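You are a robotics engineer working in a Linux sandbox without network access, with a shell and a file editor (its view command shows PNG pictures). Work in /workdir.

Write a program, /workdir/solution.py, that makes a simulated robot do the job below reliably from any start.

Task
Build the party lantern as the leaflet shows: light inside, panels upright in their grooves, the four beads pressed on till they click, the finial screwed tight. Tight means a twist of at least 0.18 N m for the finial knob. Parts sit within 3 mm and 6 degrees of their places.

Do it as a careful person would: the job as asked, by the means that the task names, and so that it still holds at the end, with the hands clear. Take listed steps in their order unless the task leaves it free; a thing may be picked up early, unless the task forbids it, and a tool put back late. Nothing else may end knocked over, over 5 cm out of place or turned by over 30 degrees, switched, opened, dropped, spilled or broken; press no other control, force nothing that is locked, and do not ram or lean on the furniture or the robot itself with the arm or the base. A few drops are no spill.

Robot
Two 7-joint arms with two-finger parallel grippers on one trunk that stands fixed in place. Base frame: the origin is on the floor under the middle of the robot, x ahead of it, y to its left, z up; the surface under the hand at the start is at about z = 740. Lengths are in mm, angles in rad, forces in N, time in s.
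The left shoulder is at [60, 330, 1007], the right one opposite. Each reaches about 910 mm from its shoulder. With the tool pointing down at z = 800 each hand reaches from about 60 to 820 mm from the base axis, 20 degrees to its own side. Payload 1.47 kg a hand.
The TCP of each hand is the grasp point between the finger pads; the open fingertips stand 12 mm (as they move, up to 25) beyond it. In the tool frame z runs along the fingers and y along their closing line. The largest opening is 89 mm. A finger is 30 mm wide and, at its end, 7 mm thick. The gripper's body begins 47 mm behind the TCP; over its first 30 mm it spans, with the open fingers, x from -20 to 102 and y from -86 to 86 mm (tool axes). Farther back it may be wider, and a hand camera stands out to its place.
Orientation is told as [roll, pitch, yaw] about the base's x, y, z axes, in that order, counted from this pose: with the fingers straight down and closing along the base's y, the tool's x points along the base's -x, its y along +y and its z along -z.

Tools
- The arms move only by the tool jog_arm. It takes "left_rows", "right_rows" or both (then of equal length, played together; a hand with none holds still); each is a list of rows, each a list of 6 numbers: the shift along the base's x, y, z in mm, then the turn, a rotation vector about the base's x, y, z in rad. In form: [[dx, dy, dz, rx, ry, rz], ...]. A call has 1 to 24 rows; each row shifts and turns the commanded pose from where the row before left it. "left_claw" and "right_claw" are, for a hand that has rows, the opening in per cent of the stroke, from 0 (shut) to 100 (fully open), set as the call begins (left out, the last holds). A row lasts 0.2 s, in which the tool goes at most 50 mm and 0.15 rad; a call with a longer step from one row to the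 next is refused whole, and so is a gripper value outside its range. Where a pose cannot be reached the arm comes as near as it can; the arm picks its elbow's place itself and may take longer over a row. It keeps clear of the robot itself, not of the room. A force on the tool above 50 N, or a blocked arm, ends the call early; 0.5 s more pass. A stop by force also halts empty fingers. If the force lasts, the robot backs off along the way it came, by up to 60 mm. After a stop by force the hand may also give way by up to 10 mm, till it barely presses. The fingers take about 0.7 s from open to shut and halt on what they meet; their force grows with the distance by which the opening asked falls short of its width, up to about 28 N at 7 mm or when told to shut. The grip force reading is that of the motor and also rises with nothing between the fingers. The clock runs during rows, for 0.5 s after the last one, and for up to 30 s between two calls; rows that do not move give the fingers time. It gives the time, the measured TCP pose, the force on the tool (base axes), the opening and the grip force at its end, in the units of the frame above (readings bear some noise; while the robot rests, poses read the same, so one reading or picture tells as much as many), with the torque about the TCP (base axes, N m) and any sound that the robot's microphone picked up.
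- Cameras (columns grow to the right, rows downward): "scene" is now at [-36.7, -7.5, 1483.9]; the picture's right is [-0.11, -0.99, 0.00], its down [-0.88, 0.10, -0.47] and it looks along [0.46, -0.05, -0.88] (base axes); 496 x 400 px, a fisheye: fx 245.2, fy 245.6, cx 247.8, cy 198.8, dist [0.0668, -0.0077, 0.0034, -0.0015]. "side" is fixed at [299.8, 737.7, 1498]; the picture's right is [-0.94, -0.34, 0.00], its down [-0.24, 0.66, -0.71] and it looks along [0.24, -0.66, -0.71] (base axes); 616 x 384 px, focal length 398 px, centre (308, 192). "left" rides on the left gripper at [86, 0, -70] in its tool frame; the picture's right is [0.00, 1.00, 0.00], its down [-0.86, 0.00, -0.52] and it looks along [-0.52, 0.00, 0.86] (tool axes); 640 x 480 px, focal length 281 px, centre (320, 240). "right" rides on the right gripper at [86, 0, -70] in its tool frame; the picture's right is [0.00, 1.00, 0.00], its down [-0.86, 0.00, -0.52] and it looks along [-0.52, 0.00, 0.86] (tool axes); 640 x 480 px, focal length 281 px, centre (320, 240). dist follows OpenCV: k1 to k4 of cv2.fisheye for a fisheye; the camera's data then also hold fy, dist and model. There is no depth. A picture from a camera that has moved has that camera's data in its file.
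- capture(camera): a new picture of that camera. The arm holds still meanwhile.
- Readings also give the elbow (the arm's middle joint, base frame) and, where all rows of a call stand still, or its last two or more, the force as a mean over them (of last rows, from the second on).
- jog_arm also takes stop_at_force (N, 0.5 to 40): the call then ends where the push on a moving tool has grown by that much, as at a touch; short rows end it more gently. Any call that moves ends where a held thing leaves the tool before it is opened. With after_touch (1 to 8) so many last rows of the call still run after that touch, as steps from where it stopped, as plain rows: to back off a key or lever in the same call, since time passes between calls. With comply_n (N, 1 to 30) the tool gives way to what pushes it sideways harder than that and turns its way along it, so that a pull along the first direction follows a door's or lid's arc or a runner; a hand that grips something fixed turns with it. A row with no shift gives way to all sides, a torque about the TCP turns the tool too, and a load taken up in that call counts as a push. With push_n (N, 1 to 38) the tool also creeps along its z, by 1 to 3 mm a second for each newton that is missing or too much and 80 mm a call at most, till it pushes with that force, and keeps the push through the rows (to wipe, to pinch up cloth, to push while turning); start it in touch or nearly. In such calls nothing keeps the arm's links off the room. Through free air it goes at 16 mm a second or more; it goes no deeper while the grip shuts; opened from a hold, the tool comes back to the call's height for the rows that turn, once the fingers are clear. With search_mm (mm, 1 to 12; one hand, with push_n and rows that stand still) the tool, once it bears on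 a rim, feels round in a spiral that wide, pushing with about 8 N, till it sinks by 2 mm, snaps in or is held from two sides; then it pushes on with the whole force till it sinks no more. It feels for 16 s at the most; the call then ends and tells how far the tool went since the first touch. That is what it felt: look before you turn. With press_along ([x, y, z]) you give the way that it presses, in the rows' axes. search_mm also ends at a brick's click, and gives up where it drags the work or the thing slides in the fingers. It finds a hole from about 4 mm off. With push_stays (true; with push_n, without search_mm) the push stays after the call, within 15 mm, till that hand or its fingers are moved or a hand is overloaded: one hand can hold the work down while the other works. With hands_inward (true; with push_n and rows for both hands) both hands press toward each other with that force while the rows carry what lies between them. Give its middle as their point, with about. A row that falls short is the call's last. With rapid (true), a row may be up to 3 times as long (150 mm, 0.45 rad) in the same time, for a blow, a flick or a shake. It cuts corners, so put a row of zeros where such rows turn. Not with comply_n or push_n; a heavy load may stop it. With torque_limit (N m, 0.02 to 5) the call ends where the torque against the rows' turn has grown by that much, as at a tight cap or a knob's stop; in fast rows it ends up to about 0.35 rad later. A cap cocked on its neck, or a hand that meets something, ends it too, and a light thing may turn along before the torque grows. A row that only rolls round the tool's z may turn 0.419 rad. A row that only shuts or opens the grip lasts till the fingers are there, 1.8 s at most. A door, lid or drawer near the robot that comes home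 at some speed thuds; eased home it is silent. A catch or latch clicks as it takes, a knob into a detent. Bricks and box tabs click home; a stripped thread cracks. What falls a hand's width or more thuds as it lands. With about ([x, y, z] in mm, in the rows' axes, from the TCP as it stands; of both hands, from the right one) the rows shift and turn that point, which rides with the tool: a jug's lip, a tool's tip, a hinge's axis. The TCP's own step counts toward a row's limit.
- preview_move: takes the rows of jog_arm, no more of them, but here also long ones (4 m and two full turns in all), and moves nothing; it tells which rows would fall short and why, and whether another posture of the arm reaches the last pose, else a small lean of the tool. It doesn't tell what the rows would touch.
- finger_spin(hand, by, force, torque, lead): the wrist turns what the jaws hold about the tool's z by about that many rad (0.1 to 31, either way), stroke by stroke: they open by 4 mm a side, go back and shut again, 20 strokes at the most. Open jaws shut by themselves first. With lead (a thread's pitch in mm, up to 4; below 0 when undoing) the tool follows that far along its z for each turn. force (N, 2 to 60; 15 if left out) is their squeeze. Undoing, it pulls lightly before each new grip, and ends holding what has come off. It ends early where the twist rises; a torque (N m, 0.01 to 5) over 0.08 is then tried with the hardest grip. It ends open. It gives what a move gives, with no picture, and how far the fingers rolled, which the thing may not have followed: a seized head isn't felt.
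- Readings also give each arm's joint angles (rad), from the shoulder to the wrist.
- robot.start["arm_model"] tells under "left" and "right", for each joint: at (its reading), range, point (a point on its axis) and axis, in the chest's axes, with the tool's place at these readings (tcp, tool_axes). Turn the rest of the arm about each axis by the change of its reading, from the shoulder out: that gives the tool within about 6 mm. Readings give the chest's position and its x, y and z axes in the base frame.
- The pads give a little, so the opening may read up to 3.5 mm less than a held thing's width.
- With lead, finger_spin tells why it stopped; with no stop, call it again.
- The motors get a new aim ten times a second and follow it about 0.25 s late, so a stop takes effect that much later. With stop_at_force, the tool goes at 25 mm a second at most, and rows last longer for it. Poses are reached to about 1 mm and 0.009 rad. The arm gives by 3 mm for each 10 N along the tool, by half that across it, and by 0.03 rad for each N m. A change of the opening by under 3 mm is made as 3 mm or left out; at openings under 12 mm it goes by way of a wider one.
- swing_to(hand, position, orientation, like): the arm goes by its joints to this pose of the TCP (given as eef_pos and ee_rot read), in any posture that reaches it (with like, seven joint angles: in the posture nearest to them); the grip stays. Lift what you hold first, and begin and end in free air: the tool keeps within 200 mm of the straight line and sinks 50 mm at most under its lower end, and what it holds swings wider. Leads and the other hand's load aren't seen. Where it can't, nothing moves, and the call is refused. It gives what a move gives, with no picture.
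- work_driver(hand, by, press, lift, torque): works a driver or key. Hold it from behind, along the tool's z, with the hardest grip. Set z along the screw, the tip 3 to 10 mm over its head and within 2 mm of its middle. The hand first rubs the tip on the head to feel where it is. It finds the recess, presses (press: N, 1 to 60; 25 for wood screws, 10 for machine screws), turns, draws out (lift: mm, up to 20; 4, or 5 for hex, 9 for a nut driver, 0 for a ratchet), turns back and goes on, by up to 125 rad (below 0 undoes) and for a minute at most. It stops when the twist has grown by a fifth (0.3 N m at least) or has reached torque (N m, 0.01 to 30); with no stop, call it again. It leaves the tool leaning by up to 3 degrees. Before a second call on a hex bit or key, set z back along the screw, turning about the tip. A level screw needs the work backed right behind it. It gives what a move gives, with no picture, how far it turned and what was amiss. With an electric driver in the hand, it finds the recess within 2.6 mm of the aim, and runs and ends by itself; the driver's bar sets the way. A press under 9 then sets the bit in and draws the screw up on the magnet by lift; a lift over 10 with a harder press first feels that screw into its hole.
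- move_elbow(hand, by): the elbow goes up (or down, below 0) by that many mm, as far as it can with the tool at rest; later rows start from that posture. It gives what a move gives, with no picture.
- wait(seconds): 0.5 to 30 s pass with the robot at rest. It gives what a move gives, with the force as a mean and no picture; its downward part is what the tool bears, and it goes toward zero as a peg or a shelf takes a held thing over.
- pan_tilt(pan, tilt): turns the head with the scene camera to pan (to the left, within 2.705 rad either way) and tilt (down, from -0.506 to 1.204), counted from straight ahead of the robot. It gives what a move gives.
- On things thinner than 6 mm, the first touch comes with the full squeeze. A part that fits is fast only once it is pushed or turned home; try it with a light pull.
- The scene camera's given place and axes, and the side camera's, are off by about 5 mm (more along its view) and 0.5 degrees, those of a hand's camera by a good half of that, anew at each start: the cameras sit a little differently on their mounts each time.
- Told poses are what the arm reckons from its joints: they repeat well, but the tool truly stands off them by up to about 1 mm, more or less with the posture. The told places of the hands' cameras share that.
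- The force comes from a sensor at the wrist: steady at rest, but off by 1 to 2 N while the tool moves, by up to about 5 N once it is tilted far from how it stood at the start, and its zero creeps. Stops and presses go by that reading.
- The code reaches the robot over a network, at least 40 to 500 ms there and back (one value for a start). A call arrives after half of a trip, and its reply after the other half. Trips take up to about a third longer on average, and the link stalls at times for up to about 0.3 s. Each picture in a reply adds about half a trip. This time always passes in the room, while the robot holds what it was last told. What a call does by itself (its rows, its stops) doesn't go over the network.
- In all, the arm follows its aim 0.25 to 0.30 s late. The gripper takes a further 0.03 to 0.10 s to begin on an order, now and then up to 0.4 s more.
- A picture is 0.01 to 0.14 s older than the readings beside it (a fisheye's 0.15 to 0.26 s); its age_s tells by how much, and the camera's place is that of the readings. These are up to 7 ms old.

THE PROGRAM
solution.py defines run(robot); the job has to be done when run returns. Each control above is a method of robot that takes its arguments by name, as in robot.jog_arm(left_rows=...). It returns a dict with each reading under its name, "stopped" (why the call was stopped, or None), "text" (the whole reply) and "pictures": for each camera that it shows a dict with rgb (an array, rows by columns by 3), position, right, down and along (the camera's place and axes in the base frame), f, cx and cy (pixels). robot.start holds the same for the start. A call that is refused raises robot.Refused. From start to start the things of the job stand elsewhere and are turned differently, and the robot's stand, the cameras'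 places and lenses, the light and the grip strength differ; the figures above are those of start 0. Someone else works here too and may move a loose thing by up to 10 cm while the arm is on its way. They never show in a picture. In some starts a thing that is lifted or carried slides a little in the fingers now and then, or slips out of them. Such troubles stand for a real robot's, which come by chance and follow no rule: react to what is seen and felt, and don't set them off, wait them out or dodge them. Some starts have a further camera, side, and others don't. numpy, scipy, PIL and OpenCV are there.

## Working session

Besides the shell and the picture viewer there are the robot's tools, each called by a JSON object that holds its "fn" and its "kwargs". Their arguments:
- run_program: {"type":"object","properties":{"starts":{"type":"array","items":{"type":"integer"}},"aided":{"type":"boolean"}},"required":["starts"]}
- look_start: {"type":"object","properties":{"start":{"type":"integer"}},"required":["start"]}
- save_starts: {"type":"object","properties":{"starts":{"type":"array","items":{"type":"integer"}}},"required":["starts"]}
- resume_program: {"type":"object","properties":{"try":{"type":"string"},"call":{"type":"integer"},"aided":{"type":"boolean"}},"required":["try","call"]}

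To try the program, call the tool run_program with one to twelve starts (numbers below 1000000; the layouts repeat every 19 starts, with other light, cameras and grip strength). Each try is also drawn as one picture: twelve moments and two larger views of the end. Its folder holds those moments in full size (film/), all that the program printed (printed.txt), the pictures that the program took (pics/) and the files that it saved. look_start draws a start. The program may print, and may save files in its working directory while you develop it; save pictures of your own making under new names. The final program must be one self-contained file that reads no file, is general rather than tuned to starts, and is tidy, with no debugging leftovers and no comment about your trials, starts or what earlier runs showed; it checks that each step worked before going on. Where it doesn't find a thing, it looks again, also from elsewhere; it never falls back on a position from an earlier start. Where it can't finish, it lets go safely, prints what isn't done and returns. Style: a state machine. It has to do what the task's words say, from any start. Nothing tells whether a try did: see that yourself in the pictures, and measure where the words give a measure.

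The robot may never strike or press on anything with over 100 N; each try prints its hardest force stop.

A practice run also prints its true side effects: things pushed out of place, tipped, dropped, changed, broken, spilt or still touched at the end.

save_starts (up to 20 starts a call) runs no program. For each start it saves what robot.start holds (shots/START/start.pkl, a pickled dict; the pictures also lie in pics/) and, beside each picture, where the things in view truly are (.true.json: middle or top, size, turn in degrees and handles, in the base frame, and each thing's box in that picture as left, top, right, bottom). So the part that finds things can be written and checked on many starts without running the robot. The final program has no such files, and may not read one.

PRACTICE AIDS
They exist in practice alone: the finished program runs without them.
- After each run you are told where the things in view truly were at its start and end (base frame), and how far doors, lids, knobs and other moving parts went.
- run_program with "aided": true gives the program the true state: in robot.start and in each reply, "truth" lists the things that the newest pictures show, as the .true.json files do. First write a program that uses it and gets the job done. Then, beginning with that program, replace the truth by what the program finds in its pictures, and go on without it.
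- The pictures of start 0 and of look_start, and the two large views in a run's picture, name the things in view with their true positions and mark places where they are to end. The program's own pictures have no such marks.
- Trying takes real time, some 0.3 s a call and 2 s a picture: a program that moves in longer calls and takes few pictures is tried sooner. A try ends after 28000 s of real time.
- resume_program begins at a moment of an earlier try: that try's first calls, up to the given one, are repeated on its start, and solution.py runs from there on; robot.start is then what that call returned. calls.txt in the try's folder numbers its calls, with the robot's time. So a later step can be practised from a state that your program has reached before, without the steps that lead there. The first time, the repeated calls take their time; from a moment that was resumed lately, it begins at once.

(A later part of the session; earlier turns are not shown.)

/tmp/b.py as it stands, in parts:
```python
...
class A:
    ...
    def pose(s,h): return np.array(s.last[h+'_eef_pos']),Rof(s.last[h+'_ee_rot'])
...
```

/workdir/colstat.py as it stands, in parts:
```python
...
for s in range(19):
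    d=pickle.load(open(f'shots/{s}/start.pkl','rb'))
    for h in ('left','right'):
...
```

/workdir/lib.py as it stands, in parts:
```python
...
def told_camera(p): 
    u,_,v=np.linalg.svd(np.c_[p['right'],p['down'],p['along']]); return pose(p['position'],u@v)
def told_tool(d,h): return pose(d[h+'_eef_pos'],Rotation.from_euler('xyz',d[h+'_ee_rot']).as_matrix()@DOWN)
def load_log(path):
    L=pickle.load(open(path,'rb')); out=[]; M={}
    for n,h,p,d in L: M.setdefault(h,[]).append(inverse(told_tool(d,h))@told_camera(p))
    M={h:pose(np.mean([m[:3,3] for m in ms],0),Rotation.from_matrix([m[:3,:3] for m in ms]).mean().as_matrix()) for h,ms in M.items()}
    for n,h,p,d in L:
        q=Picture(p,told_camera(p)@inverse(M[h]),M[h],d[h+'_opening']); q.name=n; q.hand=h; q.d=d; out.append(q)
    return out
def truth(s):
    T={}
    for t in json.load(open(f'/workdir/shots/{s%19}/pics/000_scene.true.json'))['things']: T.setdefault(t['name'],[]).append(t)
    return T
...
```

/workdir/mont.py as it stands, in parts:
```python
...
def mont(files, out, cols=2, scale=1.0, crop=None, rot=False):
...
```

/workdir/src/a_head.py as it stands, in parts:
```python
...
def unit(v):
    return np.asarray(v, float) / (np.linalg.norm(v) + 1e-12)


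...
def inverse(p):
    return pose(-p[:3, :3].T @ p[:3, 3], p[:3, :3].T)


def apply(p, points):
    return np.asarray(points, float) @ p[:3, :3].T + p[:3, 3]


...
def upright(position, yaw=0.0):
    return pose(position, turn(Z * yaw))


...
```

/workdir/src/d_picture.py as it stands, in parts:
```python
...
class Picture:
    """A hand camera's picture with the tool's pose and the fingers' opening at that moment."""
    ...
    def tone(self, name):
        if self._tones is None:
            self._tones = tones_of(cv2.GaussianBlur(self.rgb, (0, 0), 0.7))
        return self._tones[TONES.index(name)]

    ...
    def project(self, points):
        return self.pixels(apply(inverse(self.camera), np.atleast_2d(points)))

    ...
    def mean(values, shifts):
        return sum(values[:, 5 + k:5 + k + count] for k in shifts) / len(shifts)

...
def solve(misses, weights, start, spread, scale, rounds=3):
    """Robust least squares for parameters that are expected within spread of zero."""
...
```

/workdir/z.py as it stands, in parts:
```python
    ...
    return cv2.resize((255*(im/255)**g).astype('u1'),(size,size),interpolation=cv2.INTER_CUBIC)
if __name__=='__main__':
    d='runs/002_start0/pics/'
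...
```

{"fn": "run_program", "kwargs": {"starts": [10,14,6], "aided": true}}

```text
start 10: the program ran to its end; ended at 12 s after 23 calls; force stops 0; side effects: none; picture: runs/006_start10/film.png
truly, at the start (base frame, mm): lantern base middle [640.0, 0.0, 822.0], turned -90.0 degrees; battery light middle [491.0, -346.0, 772.0], turned -95.0 degrees; lantern post middle [510.0, 155.0, 804.0], turned -90.0 degrees; lantern post middle [570.0, 155.0, 804.0], turned -90.0 degrees; lantern post middle [630.0, 155.0, 804.0], turned -90.0 degrees; lantern post middle [690.0, 155.0, 804.0], turned -90.0 degrees; blossom panel middle [509.0, 285.0, 799.0], turned -90.0 degrees; blossom panel middle [569.0, 285.0, 799.0], turned -90.0 degrees; blossom panel middle [629.0, 285.0, 799.0], turned -90.0 degrees; blossom panel middle [689.0, 285.0, 799.0], turned -90.0 degrees; top frame middle [656.0, -229.0, 755.0], turned -91.0 degrees; large roof middle [484.0, -187.0, 804.0], turned 85.0 degrees; small roof middle [738.0, -387.0, 761.0], turned -121.0 degrees; corner bead middle [461.0, 335.0, 759.0], turned 25.0 degrees; corner bead middle [460.0, 133.0, 759.0], turned 81.0 degrees; corner bead middle [429.0, -42.0, 749.0], turned 87.0 degrees
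truly, at the end (base frame, mm): lantern base middle [640.0, 0.0, 822.0], turned -90.0 degrees; battery light middle [491.0, -346.0, 772.0], turned -95.0 degrees; lantern post middle [510.0, 155.0, 804.0], turned -90.0 degrees; lantern post middle [570.0, 155.0, 804.0], turned -90.0 degrees; lantern post middle [630.0, 155.0, 804.0], turned -90.0 degrees; lantern post middle [690.0, 155.0, 804.0], turned -90.0 degrees; blossom panel middle [509.0, 285.0, 799.0], turned -90.0 degrees; blossom panel middle [569.0, 285.0, 799.0], turned -90.0 degrees; blossom panel middle [629.0, 285.0, 799.0], turned -90.0 degrees; blossom panel middle [689.0, 285.0, 799.0], turned -90.0 degrees; top frame middle [656.0, -229.0, 755.0], turned -91.0 degrees; large roof middle [484.0, -187.0, 804.0], turned 85.0 degrees; small roof middle [738.0, -387.0, 761.0], turned -121.0 degrees; corner bead middle [461.0, 335.0, 759.0], turned 25.0 degrees; corner bead middle [460.0, 133.0, 759.0], turned 81.0 degrees; corner bead middle [429.0, -42.0, 749.0], turned 87.0 degrees
800 727.5 730.0
900 712.5 715.0
1015 675.0 677.5
{'stopped': None, 'text': 'right hand would fall short: row 1 (row 1: the arm is stretched; short by 6.0 mm and 0.017 rad; no clear posture reaches the last pose from here; it does with the tool turned by [0.14, -0.227, 0.0] rad about the base axes)', 'right hand would fall short': 'row 1 (row 1: the arm is stretched; short by 6.0 mm and 0.017 rad; no clear posture reaches the last pose from here; it does with the tool turned by [0.14, -0.227, 0.0] rad about the base axes)', 'pictures': {}}
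650 [623.7, -9.1, 1014.7] [0.0, 0.004, -1.0] [0.908, 0.82, -0.841, 0.897, 0.581, 1.618, -1.857]
667 [640.0, 0.6, 1014.3] [0.004, -0.004, -0.998] [0.78, 0.934, -0.789, 0.646, 0.611, 1.702, -1.808]
go right [ 651.     6.3 1015. ] [-5.4 -4.6 -1.3] None 11.6
680 [645.6, 1.7, 1013.7] [0.002, 0.0, -0.998] [0.646, 1.044, -0.716, 0.372, 0.621, 1.803, -1.745]

start 14: the program ran to its end; ended at 29 s after 26 calls; force stops 0; side effects: none; picture: runs/006_start14/film.png
truly, at the start (base frame, mm): lantern base middle [427.0, 26.0, 822.0], turned -90.0 degrees; battery light middle [328.0, -293.0, 772.0], turned 84.0 degrees; lantern post middle [295.0, 180.0, 804.0], turned -90.0 degrees; lantern post middle [355.0, 180.0, 804.0], turned -90.0 degrees; lantern post middle [415.0, 181.0, 804.0], turned -90.0 degrees; lantern post middle [475.0, 181.0, 804.0], turned -90.0 degrees; blossom panel middle [293.0, 310.0, 799.0], turned -90.0 degrees; blossom panel middle [353.0, 310.0, 799.0], turned -90.0 degrees; blossom panel middle [413.0, 311.0, 799.0], turned -90.0 degrees; blossom panel middle [473.0, 311.0, 799.0], turned -90.0 degrees; top frame middle [466.0, -159.0, 755.0], turned -90.0 degrees; large roof middle [301.0, -170.0, 804.0], turned -90.0 degrees; small roof middle [539.0, -340.0, 762.0], turned -81.0 degrees; corner bead middle [286.0, 23.0, 759.0], turned -176.0 degrees; corner bead middle [391.0, 143.0, 759.0], turned 165.0 degrees; corner bead middle [285.0, 229.0, 759.0], turned 145.0 degrees
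truly, at the end (base frame, mm): lantern base middle [427.0, 26.0, 822.0], turned -90.0 degrees; battery light middle [328.0, -293.0, 772.0], turned 84.0 degrees; lantern post middle [295.0, 180.0, 804.0], turned -90.0 degrees; lantern post middle [355.0, 180.0, 804.0], turned -90.0 degrees; lantern post middle [415.0, 181.0, 804.0], turned -90.0 degrees; lantern post middle [475.0, 181.0, 804.0], turned -90.0 degrees; blossom panel middle [293.0, 310.0, 799.0], turned -90.0 degrees; blossom panel middle [353.0, 310.0, 799.0], turned -90.0 degrees; blossom panel middle [413.0, 311.0, 799.0], turned -90.0 degrees; blossom panel middle [473.0, 311.0, 799.0], turned -90.0 degrees; top frame middle [469.0, -152.0, 755.0], turned -91.0 degrees; large roof middle [301.0, -170.0, 804.0], turned -90.0 degrees; small roof middle [539.0, -340.0, 762.0], turned -81.0 degrees; corner bead middle [286.0, 23.0, 759.0], turned -176.0 degrees; corner bead middle [391.0, 143.0, 759.0], turned 165.0 degrees; corner bead middle [285.0, 229.0, 759.0], turned 145.0 degrees
rim 773.9 [37.1, 37.1, 37.1, 37.1] 28.2 [0.0, 0.4, -1.5] [-0.12, 0.0, -0.01] [([467.0, -158.0, 896.0], 0)]
go right [ 467. -159.  771.] [-0.2  0.6  6.1] stopped in row 5 (right hand): the force on the tool changed by as much as was asked; the commanded pose now lies on the row's line, as far along as the tool got 18.6
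inside 777.1 [90.1, 90.1, 90.1, 90.1] 0.1 [0.2, 0.4, -1.9] [-0.05, 0.02, 0.02] [([467.0, -160.0, 903.0], 1)]
go right [ 467. -159.  871.] [-3.3 -1.1 -3.8] None 28.8

start 6: the program ran to its end; ended at 36 s after 26 calls; force stops 0; side effects: none; picture: runs/006_start6/film.png
truly, at the start (base frame, mm): lantern base middle [542.0, 35.0, 822.0], turned 178.0 degrees; battery light middle [414.0, -312.0, 772.0], turned -164.0 degrees; lantern post middle [418.0, 207.0, 804.0], turned -90.0 degrees; lantern post middle [478.0, 207.0, 804.0], turned -90.0 degrees; lantern post middle [538.0, 207.0, 804.0], turned -90.0 degrees; lantern post middle [598.0, 207.0, 804.0], turned -90.0 degrees; blossom panel middle [417.0, 337.0, 799.0], turned -90.0 degrees; blossom panel middle [477.0, 337.0, 799.0], turned -90.0 degrees; blossom panel middle [537.0, 337.0, 799.0], turned -90.0 degrees; blossom panel middle [597.0, 337.0, 799.0], turned -90.0 degrees; top frame middle [584.0, -133.0, 755.0], turned -90.0 degrees; large roof middle [379.0, -130.0, 804.0], turned -90.0 degrees; small roof middle [625.0, -303.0, 762.0], turned 40.0 degrees; corner bead middle [333.0, 157.0, 749.0], turned 90.0 degrees; corner bead middle [437.0, 125.0, 759.0], turned -179.0 degrees; corner bead middle [490.0, 247.0, 759.0], turned -1.0 degrees
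truly, at the end (base frame, mm): lantern base middle [542.0, 35.0, 822.0], turned 178.0 degrees; battery light middle [414.0, -312.0, 772.0], turned -164.0 degrees; lantern post middle [418.0, 207.0, 804.0], turned -90.0 degrees; lantern post middle [478.0, 207.0, 804.0], turned -90.0 degrees; lantern post middle [538.0, 207.0, 804.0], turned -90.0 degrees; lantern post middle [598.0, 207.0, 804.0], turned -90.0 degrees; blossom panel middle [418.0, 337.0, 799.0], turned -90.0 degrees; blossom panel middle [478.0, 337.0, 799.0], turned -90.0 degrees; blossom panel middle [538.0, 337.0, 799.0], turned -90.0 degrees; blossom panel middle [598.0, 337.0, 799.0], turned -90.0 degrees; top frame middle [585.0, -116.0, 755.0], turned -90.0 degrees; large roof middle [379.0, -130.0, 804.0], turned -90.0 degrees; small roof middle [625.0, -303.0, 762.0], turned 40.0 degrees; corner bead middle [333.0, 157.0, 749.0], turned 90.0 degrees; corner bead middle [437.0, 125.0, 759.0], turned -179.0 degrees; corner bead middle [490.0, 247.0, 759.0], turned -1.0 degrees
rim 773.1 [37.2, 37.2, 37.2, 37.2] 27.8 [0.3, 0.0, -1.0] [-0.07, 0.05, 0.0] [([584.0, -133.0, 896.0], 0)]
go right [ 584. -133.  771.] [-0.5 -0.2  6. ] stopped in row 5 (right hand): the force on the tool changed by as much as was asked; the commanded pose now lies on the row's line, as far along as the tool got 22.5
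inside 777.0 [90.0, 90.0, 90.0, 90.0] 0.1 [0.0, 0.1, -1.3] [-0.02, 0.0, 0.0] [([584.0, -133.0, 902.0], 1)]
go right [ 584. -133.  871.] [-1.5 -1.6 -3.2] None 35.0
```

```bash
cd /workdir && cat > ex3.py <<'E'
def run(robot):
    a=A(robot); h='left'; p,R=a.pose(h); out=open('out.txt','w')
    rng=np.random.default_rng(1); cmd=[p.copy(),R.copy()]
    def raw(tag,rows,**k):
        rows=[list(map(float,r))+[0]*(6-len(r)) for r in rows]
        for r in rows: cmd[0]=cmd[0]+r[:3]; cmd[1]=Rot.from_rotvec(r[3:]).as_matrix()@cmd[1]
        t=a.last['clock']; a.last=robot.jog_arm(left_rows=rows,**k); p1,R1=a.pose(h)
        print(tag,np.round(p1-cmd[0],1),np.round(Rot.from_matrix(R1@cmd[1].T).as_rotvec()*1000).astype(int),'%.1f'%(a.last['clock']-t),file=out,flush=True)
    raw('zero',[[0,0,0]])
    for target in ([480,60,1000],[400,200,980],[560,100,1010]):
        d=np.array(target)-cmd[0]; raw('big',[[*(d/7),0,0,.1]]*7)
        raw('still',[[0,0,0]]*2)
        raw('updown2',[[0,0,2],[0,0,-2]])
        raw('updown4',[[0,0,4],[0,0,0],[0,0,-4]])
        raw('down2',[[0,0,-2]])
        raw('down1.2',[[0,0,-1.2]])
        for k in range(3):
            e=rng.normal(size=2)*.5; raw('corr+ud',[[*e,2.5],[0,0,-2.5]])
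        raw('rock',[[0,0,0,0,0,.03],[0,0,0,0,0,-.03]])
        raw('slow',[[0,0,-1]]*5)
        raw('slow2',[[0,0,-2]]*5,stop_at_force=5)
        raw('slow5',[[0,0,-5]]*3,stop_at_force=5)
        for k in range(3): raw('x.4',[[.4,0,0]])
E
cat /tmp/b.py ex3.py > solution.py
```

```text
(no output)
```

{"fn": "run_program", "kwargs": {"starts": [1]}}

```text
start 1: the program ran to its end; ended at 66 s after 49 calls; force stops 0; side effects: none; picture: runs/007_start1/film.png
truly, at the start (base frame, mm): lantern base middle [435.0, 17.0, 822.0], turned -89.0 degrees; battery light middle [317.0, -345.0, 772.0], turned -120.0 degrees; lantern post middle [301.0, 169.0, 804.0], turned -89.0 degrees; lantern post middle [361.0, 171.0, 804.0], turned -89.0 degrees; lantern post middle [421.0, 172.0, 804.0], turned -89.0 degrees; lantern post middle [481.0, 174.0, 804.0], turned -89.0 degrees; blossom panel middle [296.0, 299.0, 799.0], turned -89.0 degrees; blossom panel middle [356.0, 300.0, 799.0], turned -89.0 degrees; blossom panel middle [416.0, 302.0, 799.0], turned -89.0 degrees; blossom panel middle [476.0, 304.0, 799.0], turned -89.0 degrees; top frame middle [478.0, -167.0, 755.0], turned -89.0 degrees; large roof middle [289.0, -192.0, 804.0], turned -95.0 degrees; small roof middle [458.0, -361.0, 762.0], turned 176.0 degrees; corner bead middle [230.0, 244.0, 759.0], turned 90.0 degrees; corner bead middle [311.0, 135.0, 759.0], turned 160.0 degrees; corner bead middle [222.0, 60.0, 749.0], turned -90.0 degrees
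truly, at the end (base frame, mm): lantern base middle [435.0, 17.0, 822.0], turned -89.0 degrees; battery light middle [317.0, -345.0, 772.0], turned -120.0 degrees; lantern post middle [301.0, 169.0, 804.0], turned -89.0 degrees; lantern post middle [361.0, 171.0, 804.0], turned -89.0 degrees; lantern post middle [421.0, 172.0, 804.0], turned -89.0 degrees; lantern post middle [481.0, 174.0, 804.0], turned -89.0 degrees; blossom panel middle [296.0, 299.0, 799.0], turned -89.0 degrees; blossom panel middle [356.0, 300.0, 799.0], turned -89.0 degrees; blossom panel middle [416.0, 302.0, 799.0], turned -89.0 degrees; blossom panel middle [476.0, 304.0, 799.0], turned -89.0 degrees; top frame middle [478.0, -167.0, 755.0], turned -89.0 degrees; large roof middle [289.0, -192.0, 804.0], turned -95.0 degrees; small roof middle [458.0, -361.0, 762.0], turned 176.0 degrees; corner bead middle [230.0, 244.0, 759.0], turned 90.0 degrees; corner bead middle [311.0, 135.0, 759.0], turned 160.0 degrees; corner bead middle [222.0, 60.0, 749.0], turned -90.0 degrees
```

```bash
cd /workdir; cat runs/007_start1/out.txt
```

```text
zero [0. 0. 0.] [0 0 0] 1.0
big [-0.6  0.5 -0.6] [-2 -1  0] 2.4
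still [-0.8  0.5 -0.1] [-2 -2 -2] 1.3
updown2 [-0.7  0.5 -0.1] [-1 -3 -2] 1.2
updown4 [-0.5  0.4 -0.1] [-2 -1 -2] 1.5
down2 [-0.5  0.3 -0.1] [-2 -2 -2] 1.1
down1.2 [-0.6  0.6  0. ] [-2 -2 -2] 1.1
corr+ud [ 0.1 -0.   0.4] [-2 -2 -2] 1.2
corr+ud [-0.2 -0.4 -0.1] [-1 -3 -2] 1.3
corr+ud [-0.7 -0.3 -0.6] [-1 -3 -2] 1.2
rock [-0.7 -0.3 -0.5] [-1 -3 -2] 1.3
slow [-0.5 -0.4 -0.2] [-2 -1 -2] 1.8
slow2 [-0.2 -0.2 -0.2] [-2 -1 -2] 1.8
slow5 [-0.3 -0.4  0.2] [-2 -1 -2] 1.5
x.4 [-0.8 -0.3  0. ] [-1 -3 -2] 1.0
x.4 [-0.1  0.  -0.1] [-2 -2 -2] 1.1
x.4 [-0.6  0.   0. ] [-1 -3 -2] 1.1
big [ 0.2  0.5 -0.1] [-2 -6  0] 2.4
still [ 0.4  0.  -0.1] [-3 -5 -2] 1.3
updown2 [0.3 0.1 0.1] [-3 -5 -2] 1.2
updown4 [0.4 0.1 0.2] [-3 -5 -2] 1.5
down2 [0.3 0.2 0. ] [-3 -4 -2] 1.0
down1.2 [0.2 0.  0.1] [-3 -5 -2] 1.1
corr+ud [ 0.1 -0.1  0.2] [-3 -4 -2] 1.2
corr+ud [-0.  -0.2  0.4] [-3 -5 -2] 1.3
corr+ud [-0.  -0.4  0.1] [-3 -5 -2] 1.3
rock [-0.  -0.4  0.1] [-3 -5  2] 1.2
slow [-0.  -0.2 -0.4] [-3 -5  2] 1.9
slow2 [-0.5  0.2  0. ] [-2 -3  3] 1.8
slow5 [-0.3  0.1  0. ] [-3 -4  2] 1.5
x.4 [-0.7  0.2  0. ] [-3 -5  3] 1.0
x.4 [ 0.1  0.1 -0.1] [-3 -5  3] 1.1
x.4 [-0.4  0.1 -0.1] [-3 -5  3] 1.0
big [ 0.3  0.1 -0.4] [ 1 -2  0] 2.3
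still [-0.3  0.2 -0.4] [ 0 -4 -2] 1.2
updown2 [-0.3  0.1 -0.3] [ 0 -4 -2] 1.2
updown4 [-0.4  0.1 -0.3] [ 0 -4 -2] 1.5
down2 [-0.5  0.3 -0.1] [ 0 -4 -2] 1.0
down1.2 [-0.4  0.3 -0.2] [ 0 -4 -2] 1.0
corr+ud [-0.1  0.3  0. ] [ 0 -4 -2] 1.3
corr+ud [ 0.1 -0.   0. ] [ 0 -4 -2] 1.3
corr+ud [ 0.2  0.  -0.2] [ 0 -4 -2] 1.2
rock [ 0.2  0.  -0.3] [ 0 -4  1] 1.3
slow [0.2 0.1 0.1] [ 0 -4  1] 1.8
slow2 [-0.2  0.1 -0.5] [ 0 -4  1] 1.9
slow5 [ 0.1 -0.1 -0.3] [ 0 -4  1] 1.4
x.4 [-0.3 -0.1  0. ] [ 0 -4  1] 1.1
x.4 [0.3 0.  0.1] [ 0 -4  1] 1.1
x.4 [-0.2 -0.1 -0.1] [ 0 -4  1] 1.0
```

```bash
cd /workdir && cat > ortho.py <<'E'
from lib import *
def ortho(p,origin,z,xr,yr,res=1.0):
    xs=np.arange(xr[1],xr[0],-res); ys=np.arange(yr[1],yr[0],-res)
    g=np.stack([*np.meshgrid(xs,ys,indexing='ij'),np.zeros((len(xs),len(ys)))],-1).reshape(-1,3)
    w=apply(origin,g); w[:,2]=z; u=p.project(w).reshape(len(xs),len(ys),2).astype('f4')
    im=cv2.remap(p.rgb,u[...,0],u[...,1],cv2.INTER_LINEAR); im=(255*(im/255)**.8).astype('u1')
    for x in range(-500,600,100):
        cv2.line(im,(0,int((xr[1]-x)/res)),(8,int((xr[1]-x)/res)),(0,255,255)); cv2.putText(im,str(x),(10,int((xr[1]-x)/res)+4),0,.35,(0,255,255))
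    for y in range(-800,600,100):
        cv2.line(im,(int((yr[1]-y)/res),0),(int((yr[1]-y)/res),8),(0,255,255)); cv2.putText(im,str(y),(int((yr[1]-y)/res)-12,20),0,.35,(0,255,255))
    return im
def rowframe(s):
    T=truth(s); c=np.array([t['centre'] for t in T['lantern post']]); d=c[-1]-c[0]
    return upright([*c.mean(0)[:2],0],math.atan2(d[1],d[0]))
def startpic(s,h):
    d=pickle.load(open(f'shots/{s}/start.pkl','rb')); p=d['pictures'][h]; t=told_tool(d,h)
    return Picture(p,t,inverse(t)@told_camera(p),d[h+'_opening'])
if __name__=='__main__':
    ims=[]
    for s in range(19):
        F=rowframe(s); a=ortho(startpic(s,'left'),F,749,(-240,260),(-640,300),2); b=ortho(startpic(s,'right'),F,749,(-240,260),(-640,300),2)
        a[:,200:]=b[:,200:]
        cv2.rectangle(a,((300-215)//2,(260-160)//2),((300+530)//2,(260+165)//2),(255,0,255)); cv2.putText(a,str(s),(440,240),0,.6,(255,255,0))
        ims.append(a)
    mont(ims,'v/a.png',4)
E
python3 ortho.py
```

```text
(no output)
```

View /workdir/v/a.png

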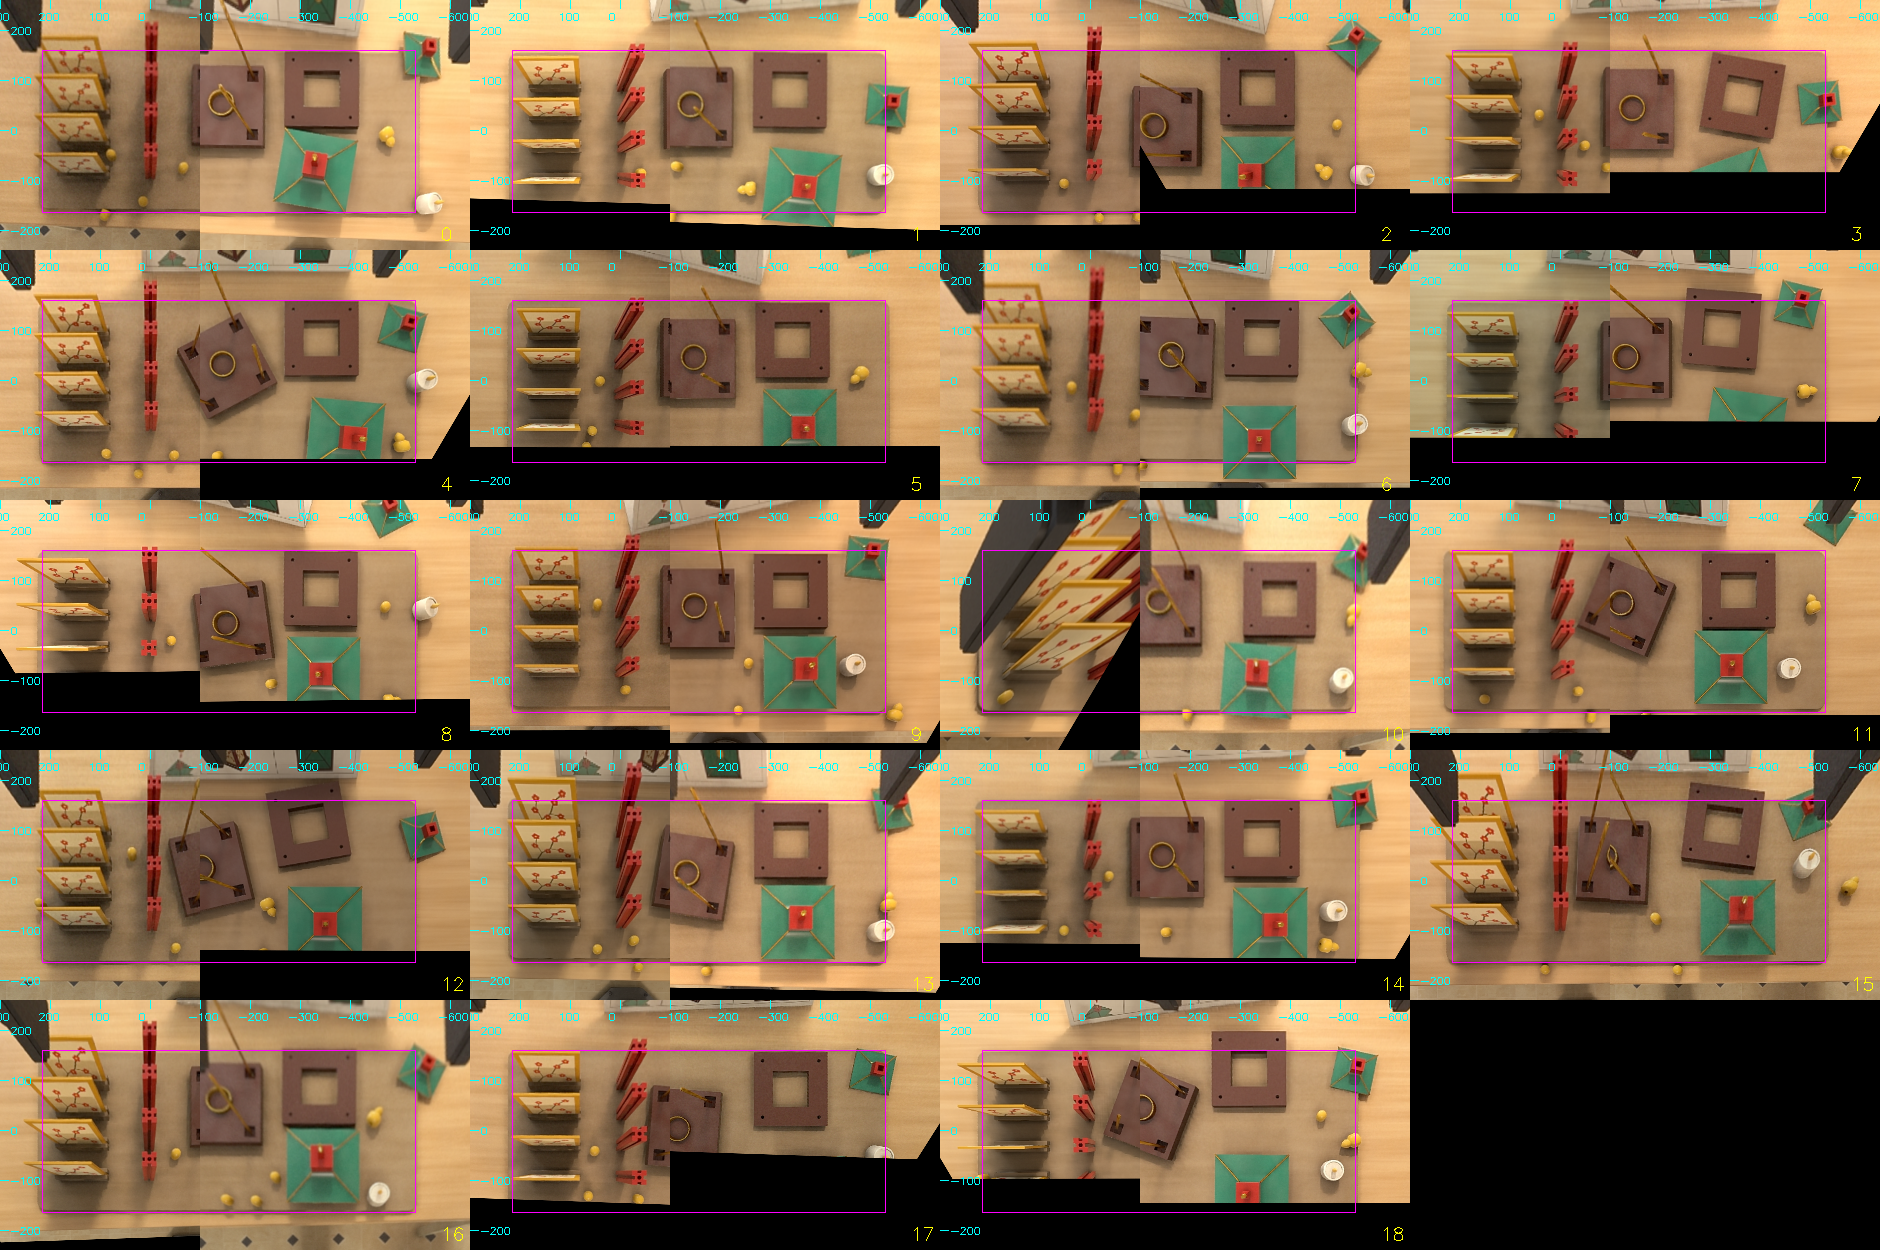

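```bash
cd /workdir && python3 - <<'E'
from ortho import *
P=load_log('runs/005_start9/log.pkl')
for p,(t,m) in zip(P,pickle.load(open('cal9.pkl','rb'))): p.tool,p.mount=t,m
F=rowframe(9); print(F)
ims=[ortho(P[39],F,749,(-210,210),(-100,260),.7),ortho(P[11],F,749,(-210,210),(-600,-240),.7),ortho(P[32],F,749,(-130,290),(-600,-240),.7),ortho(P[46],F,749,(-210,210),(-100,260),.7)]
mont(ims,'v/a.png',4)
mont(['runs/002_start0/pics/003_right.png','runs/002_start0/pics/006_right.png','runs/002_start0/pics/014_right.png'],'v/b.png',3)
print(open('runs/002_start0/pics/003_right.json').read())
E
```

```text
[[  1.   0.   0. 451.]
 [  0.   1.   0. 157.]
 [  0.   0.   1.   0.]
 [  0.   0.   0.   1.]]
{"position": [556.6, 30.3, 1100.6], "right": [0.0039, 1.0, -0.0014], "down": [0.4613, -0.0006, 0.8872], "along": [0.8872, -0.0041, -0.4613], "f": 281.0, "cx": 320.0, "cy": 240.0, "age_s": 0.049}
```

View /workdir/v/a.png

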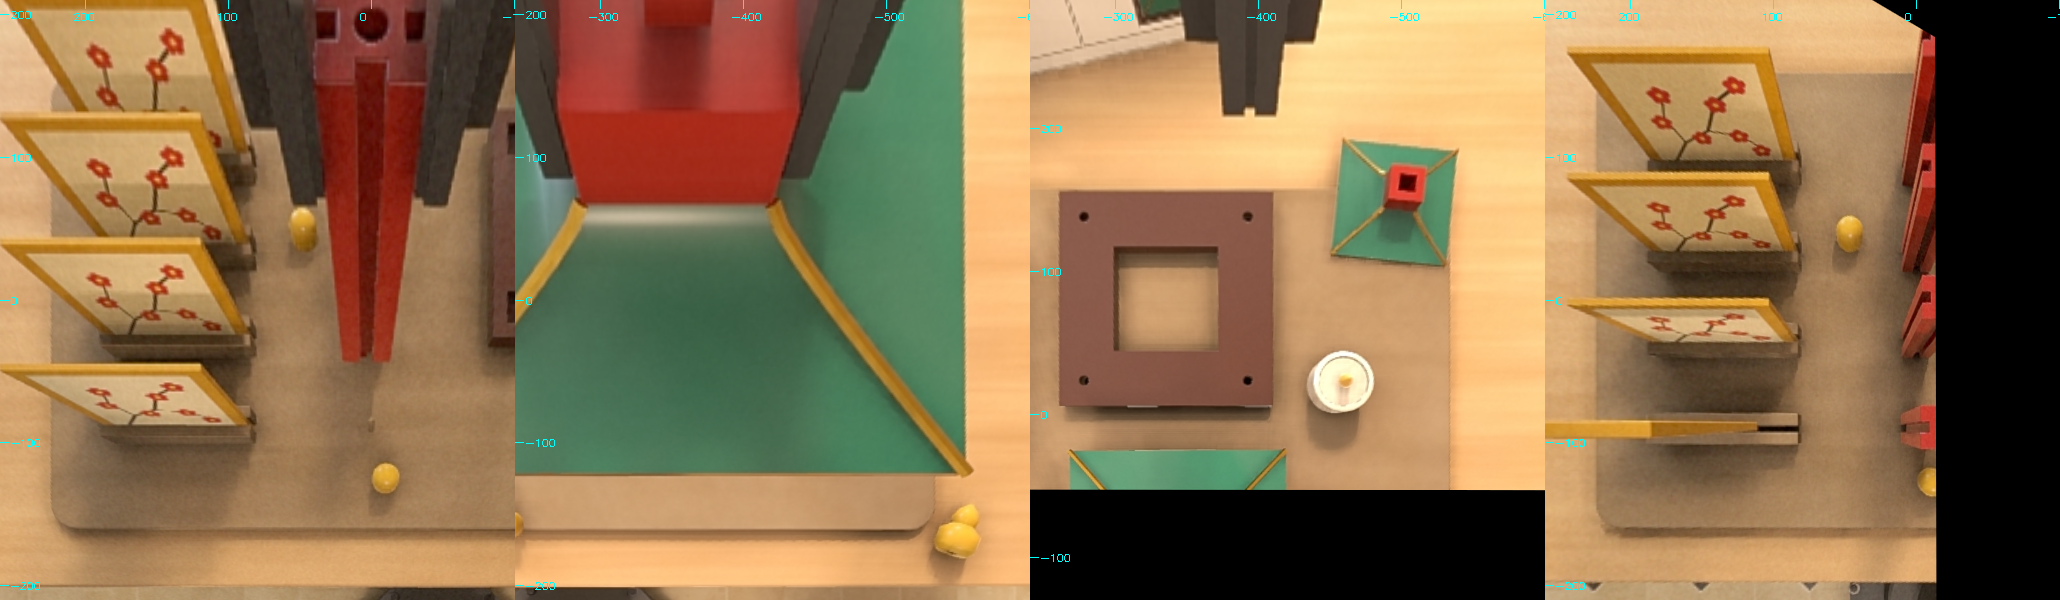

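View /workdir/v/b.png

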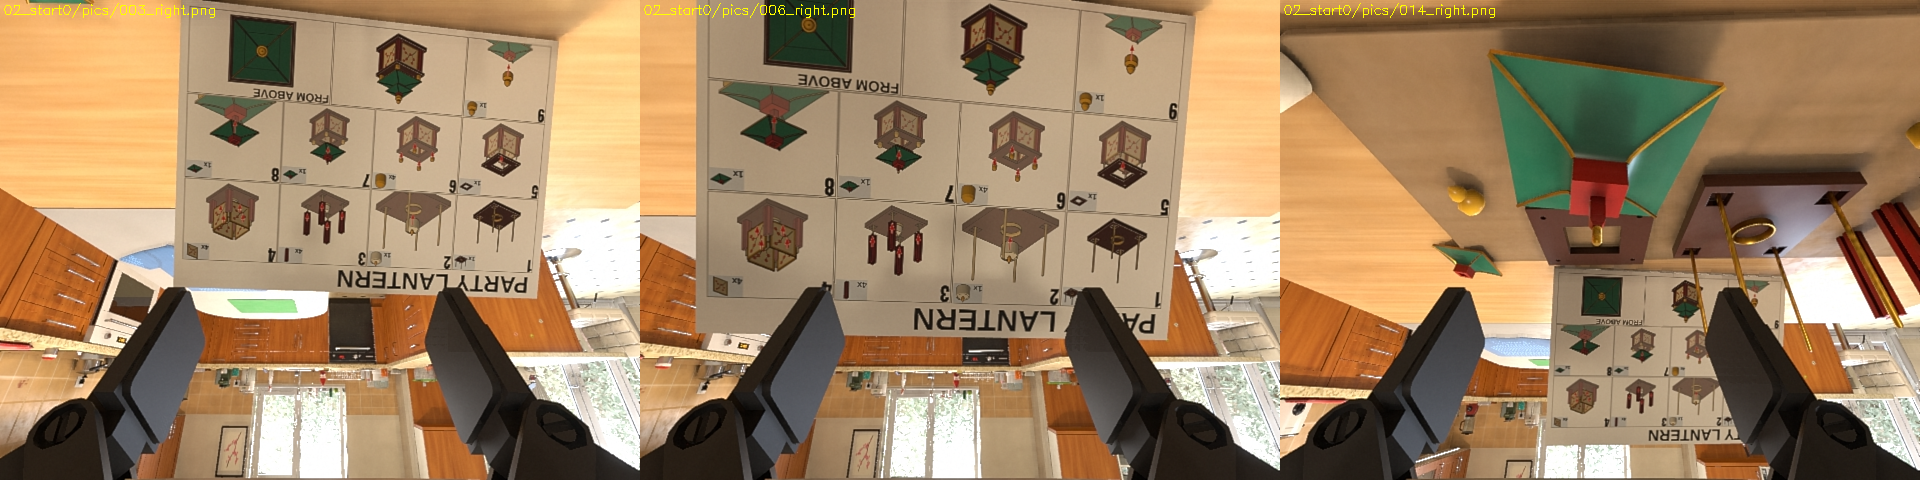

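```bash
cd /workdir && python3 - <<'E'
from lib import *
C={k:json.load(open(f'runs/002_start0/pics/{k}_right.json')) for k in ('003','006','014')}
def ray(k,u,v):
    c=C[k]; return np.array(c['position']),unit(np.array(c['along'])+(u-320)/281*np.array(c['right'])+(v-240)/281*np.array(c['down']))
def tri(*rs):
    A=sum(np.eye(3)-np.outer(d,d) for o,d in rs); b=sum((np.eye(3)-np.outer(d,d))@o for o,d in rs); return np.linalg.solve(A,b)
def lev(r,z=740): return r[0]+r[1]*(z-r[0][2])/r[1][2]
br=tri(ray('003',558,41),ray('006',555,14),ray('014',505,280)); tl=tri(ray('003',173,286),ray('006',56,335),ray('014',271,442)); tr=tri(ray('003',537,298),ray('006',527,339))
bl=lev(ray('014',273,268),br[2]); print(br,bl,tl,tr,np.linalg.norm(br-bl),np.linalg.norm(tl-tr),np.linalg.norm(tl-bl),np.degrees(np.arccos((tl-bl)[2]/np.linalg.norm(tl-bl))))
from ortho import startpic
for s in range(0,19,2):
    p=startpic(s,'right'); 
im=[ ]
import itertools
for s in (1,4,7,8,10,12,17,18):
    p=startpic(s,'right'); w=p.tone('white'); r,g,b=[cv2.GaussianBlur(p.rgb,(0,0),.7)[...,k]+6 for k in range(3)]
    c=np.clip((np.log(r/b))*250,0,255).astype('u1'); im.append(np.hstack([p.rgb.astype('u1'),cv2.applyColorMap(c,cv2.COLORMAP_JET)[...,::-1]])[::-1,::-1])
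mont(im,'v/a.png',3,.5)
E
```

```text
[735.18 297.51 753.78] [ 681.15 -112.46  753.78] [ 841.74 -122.58 1005.18] [ 890.44  290.22 1005.94] 413.5154157622749 415.66857169315733 298.48833233347773 32.62036872171
```

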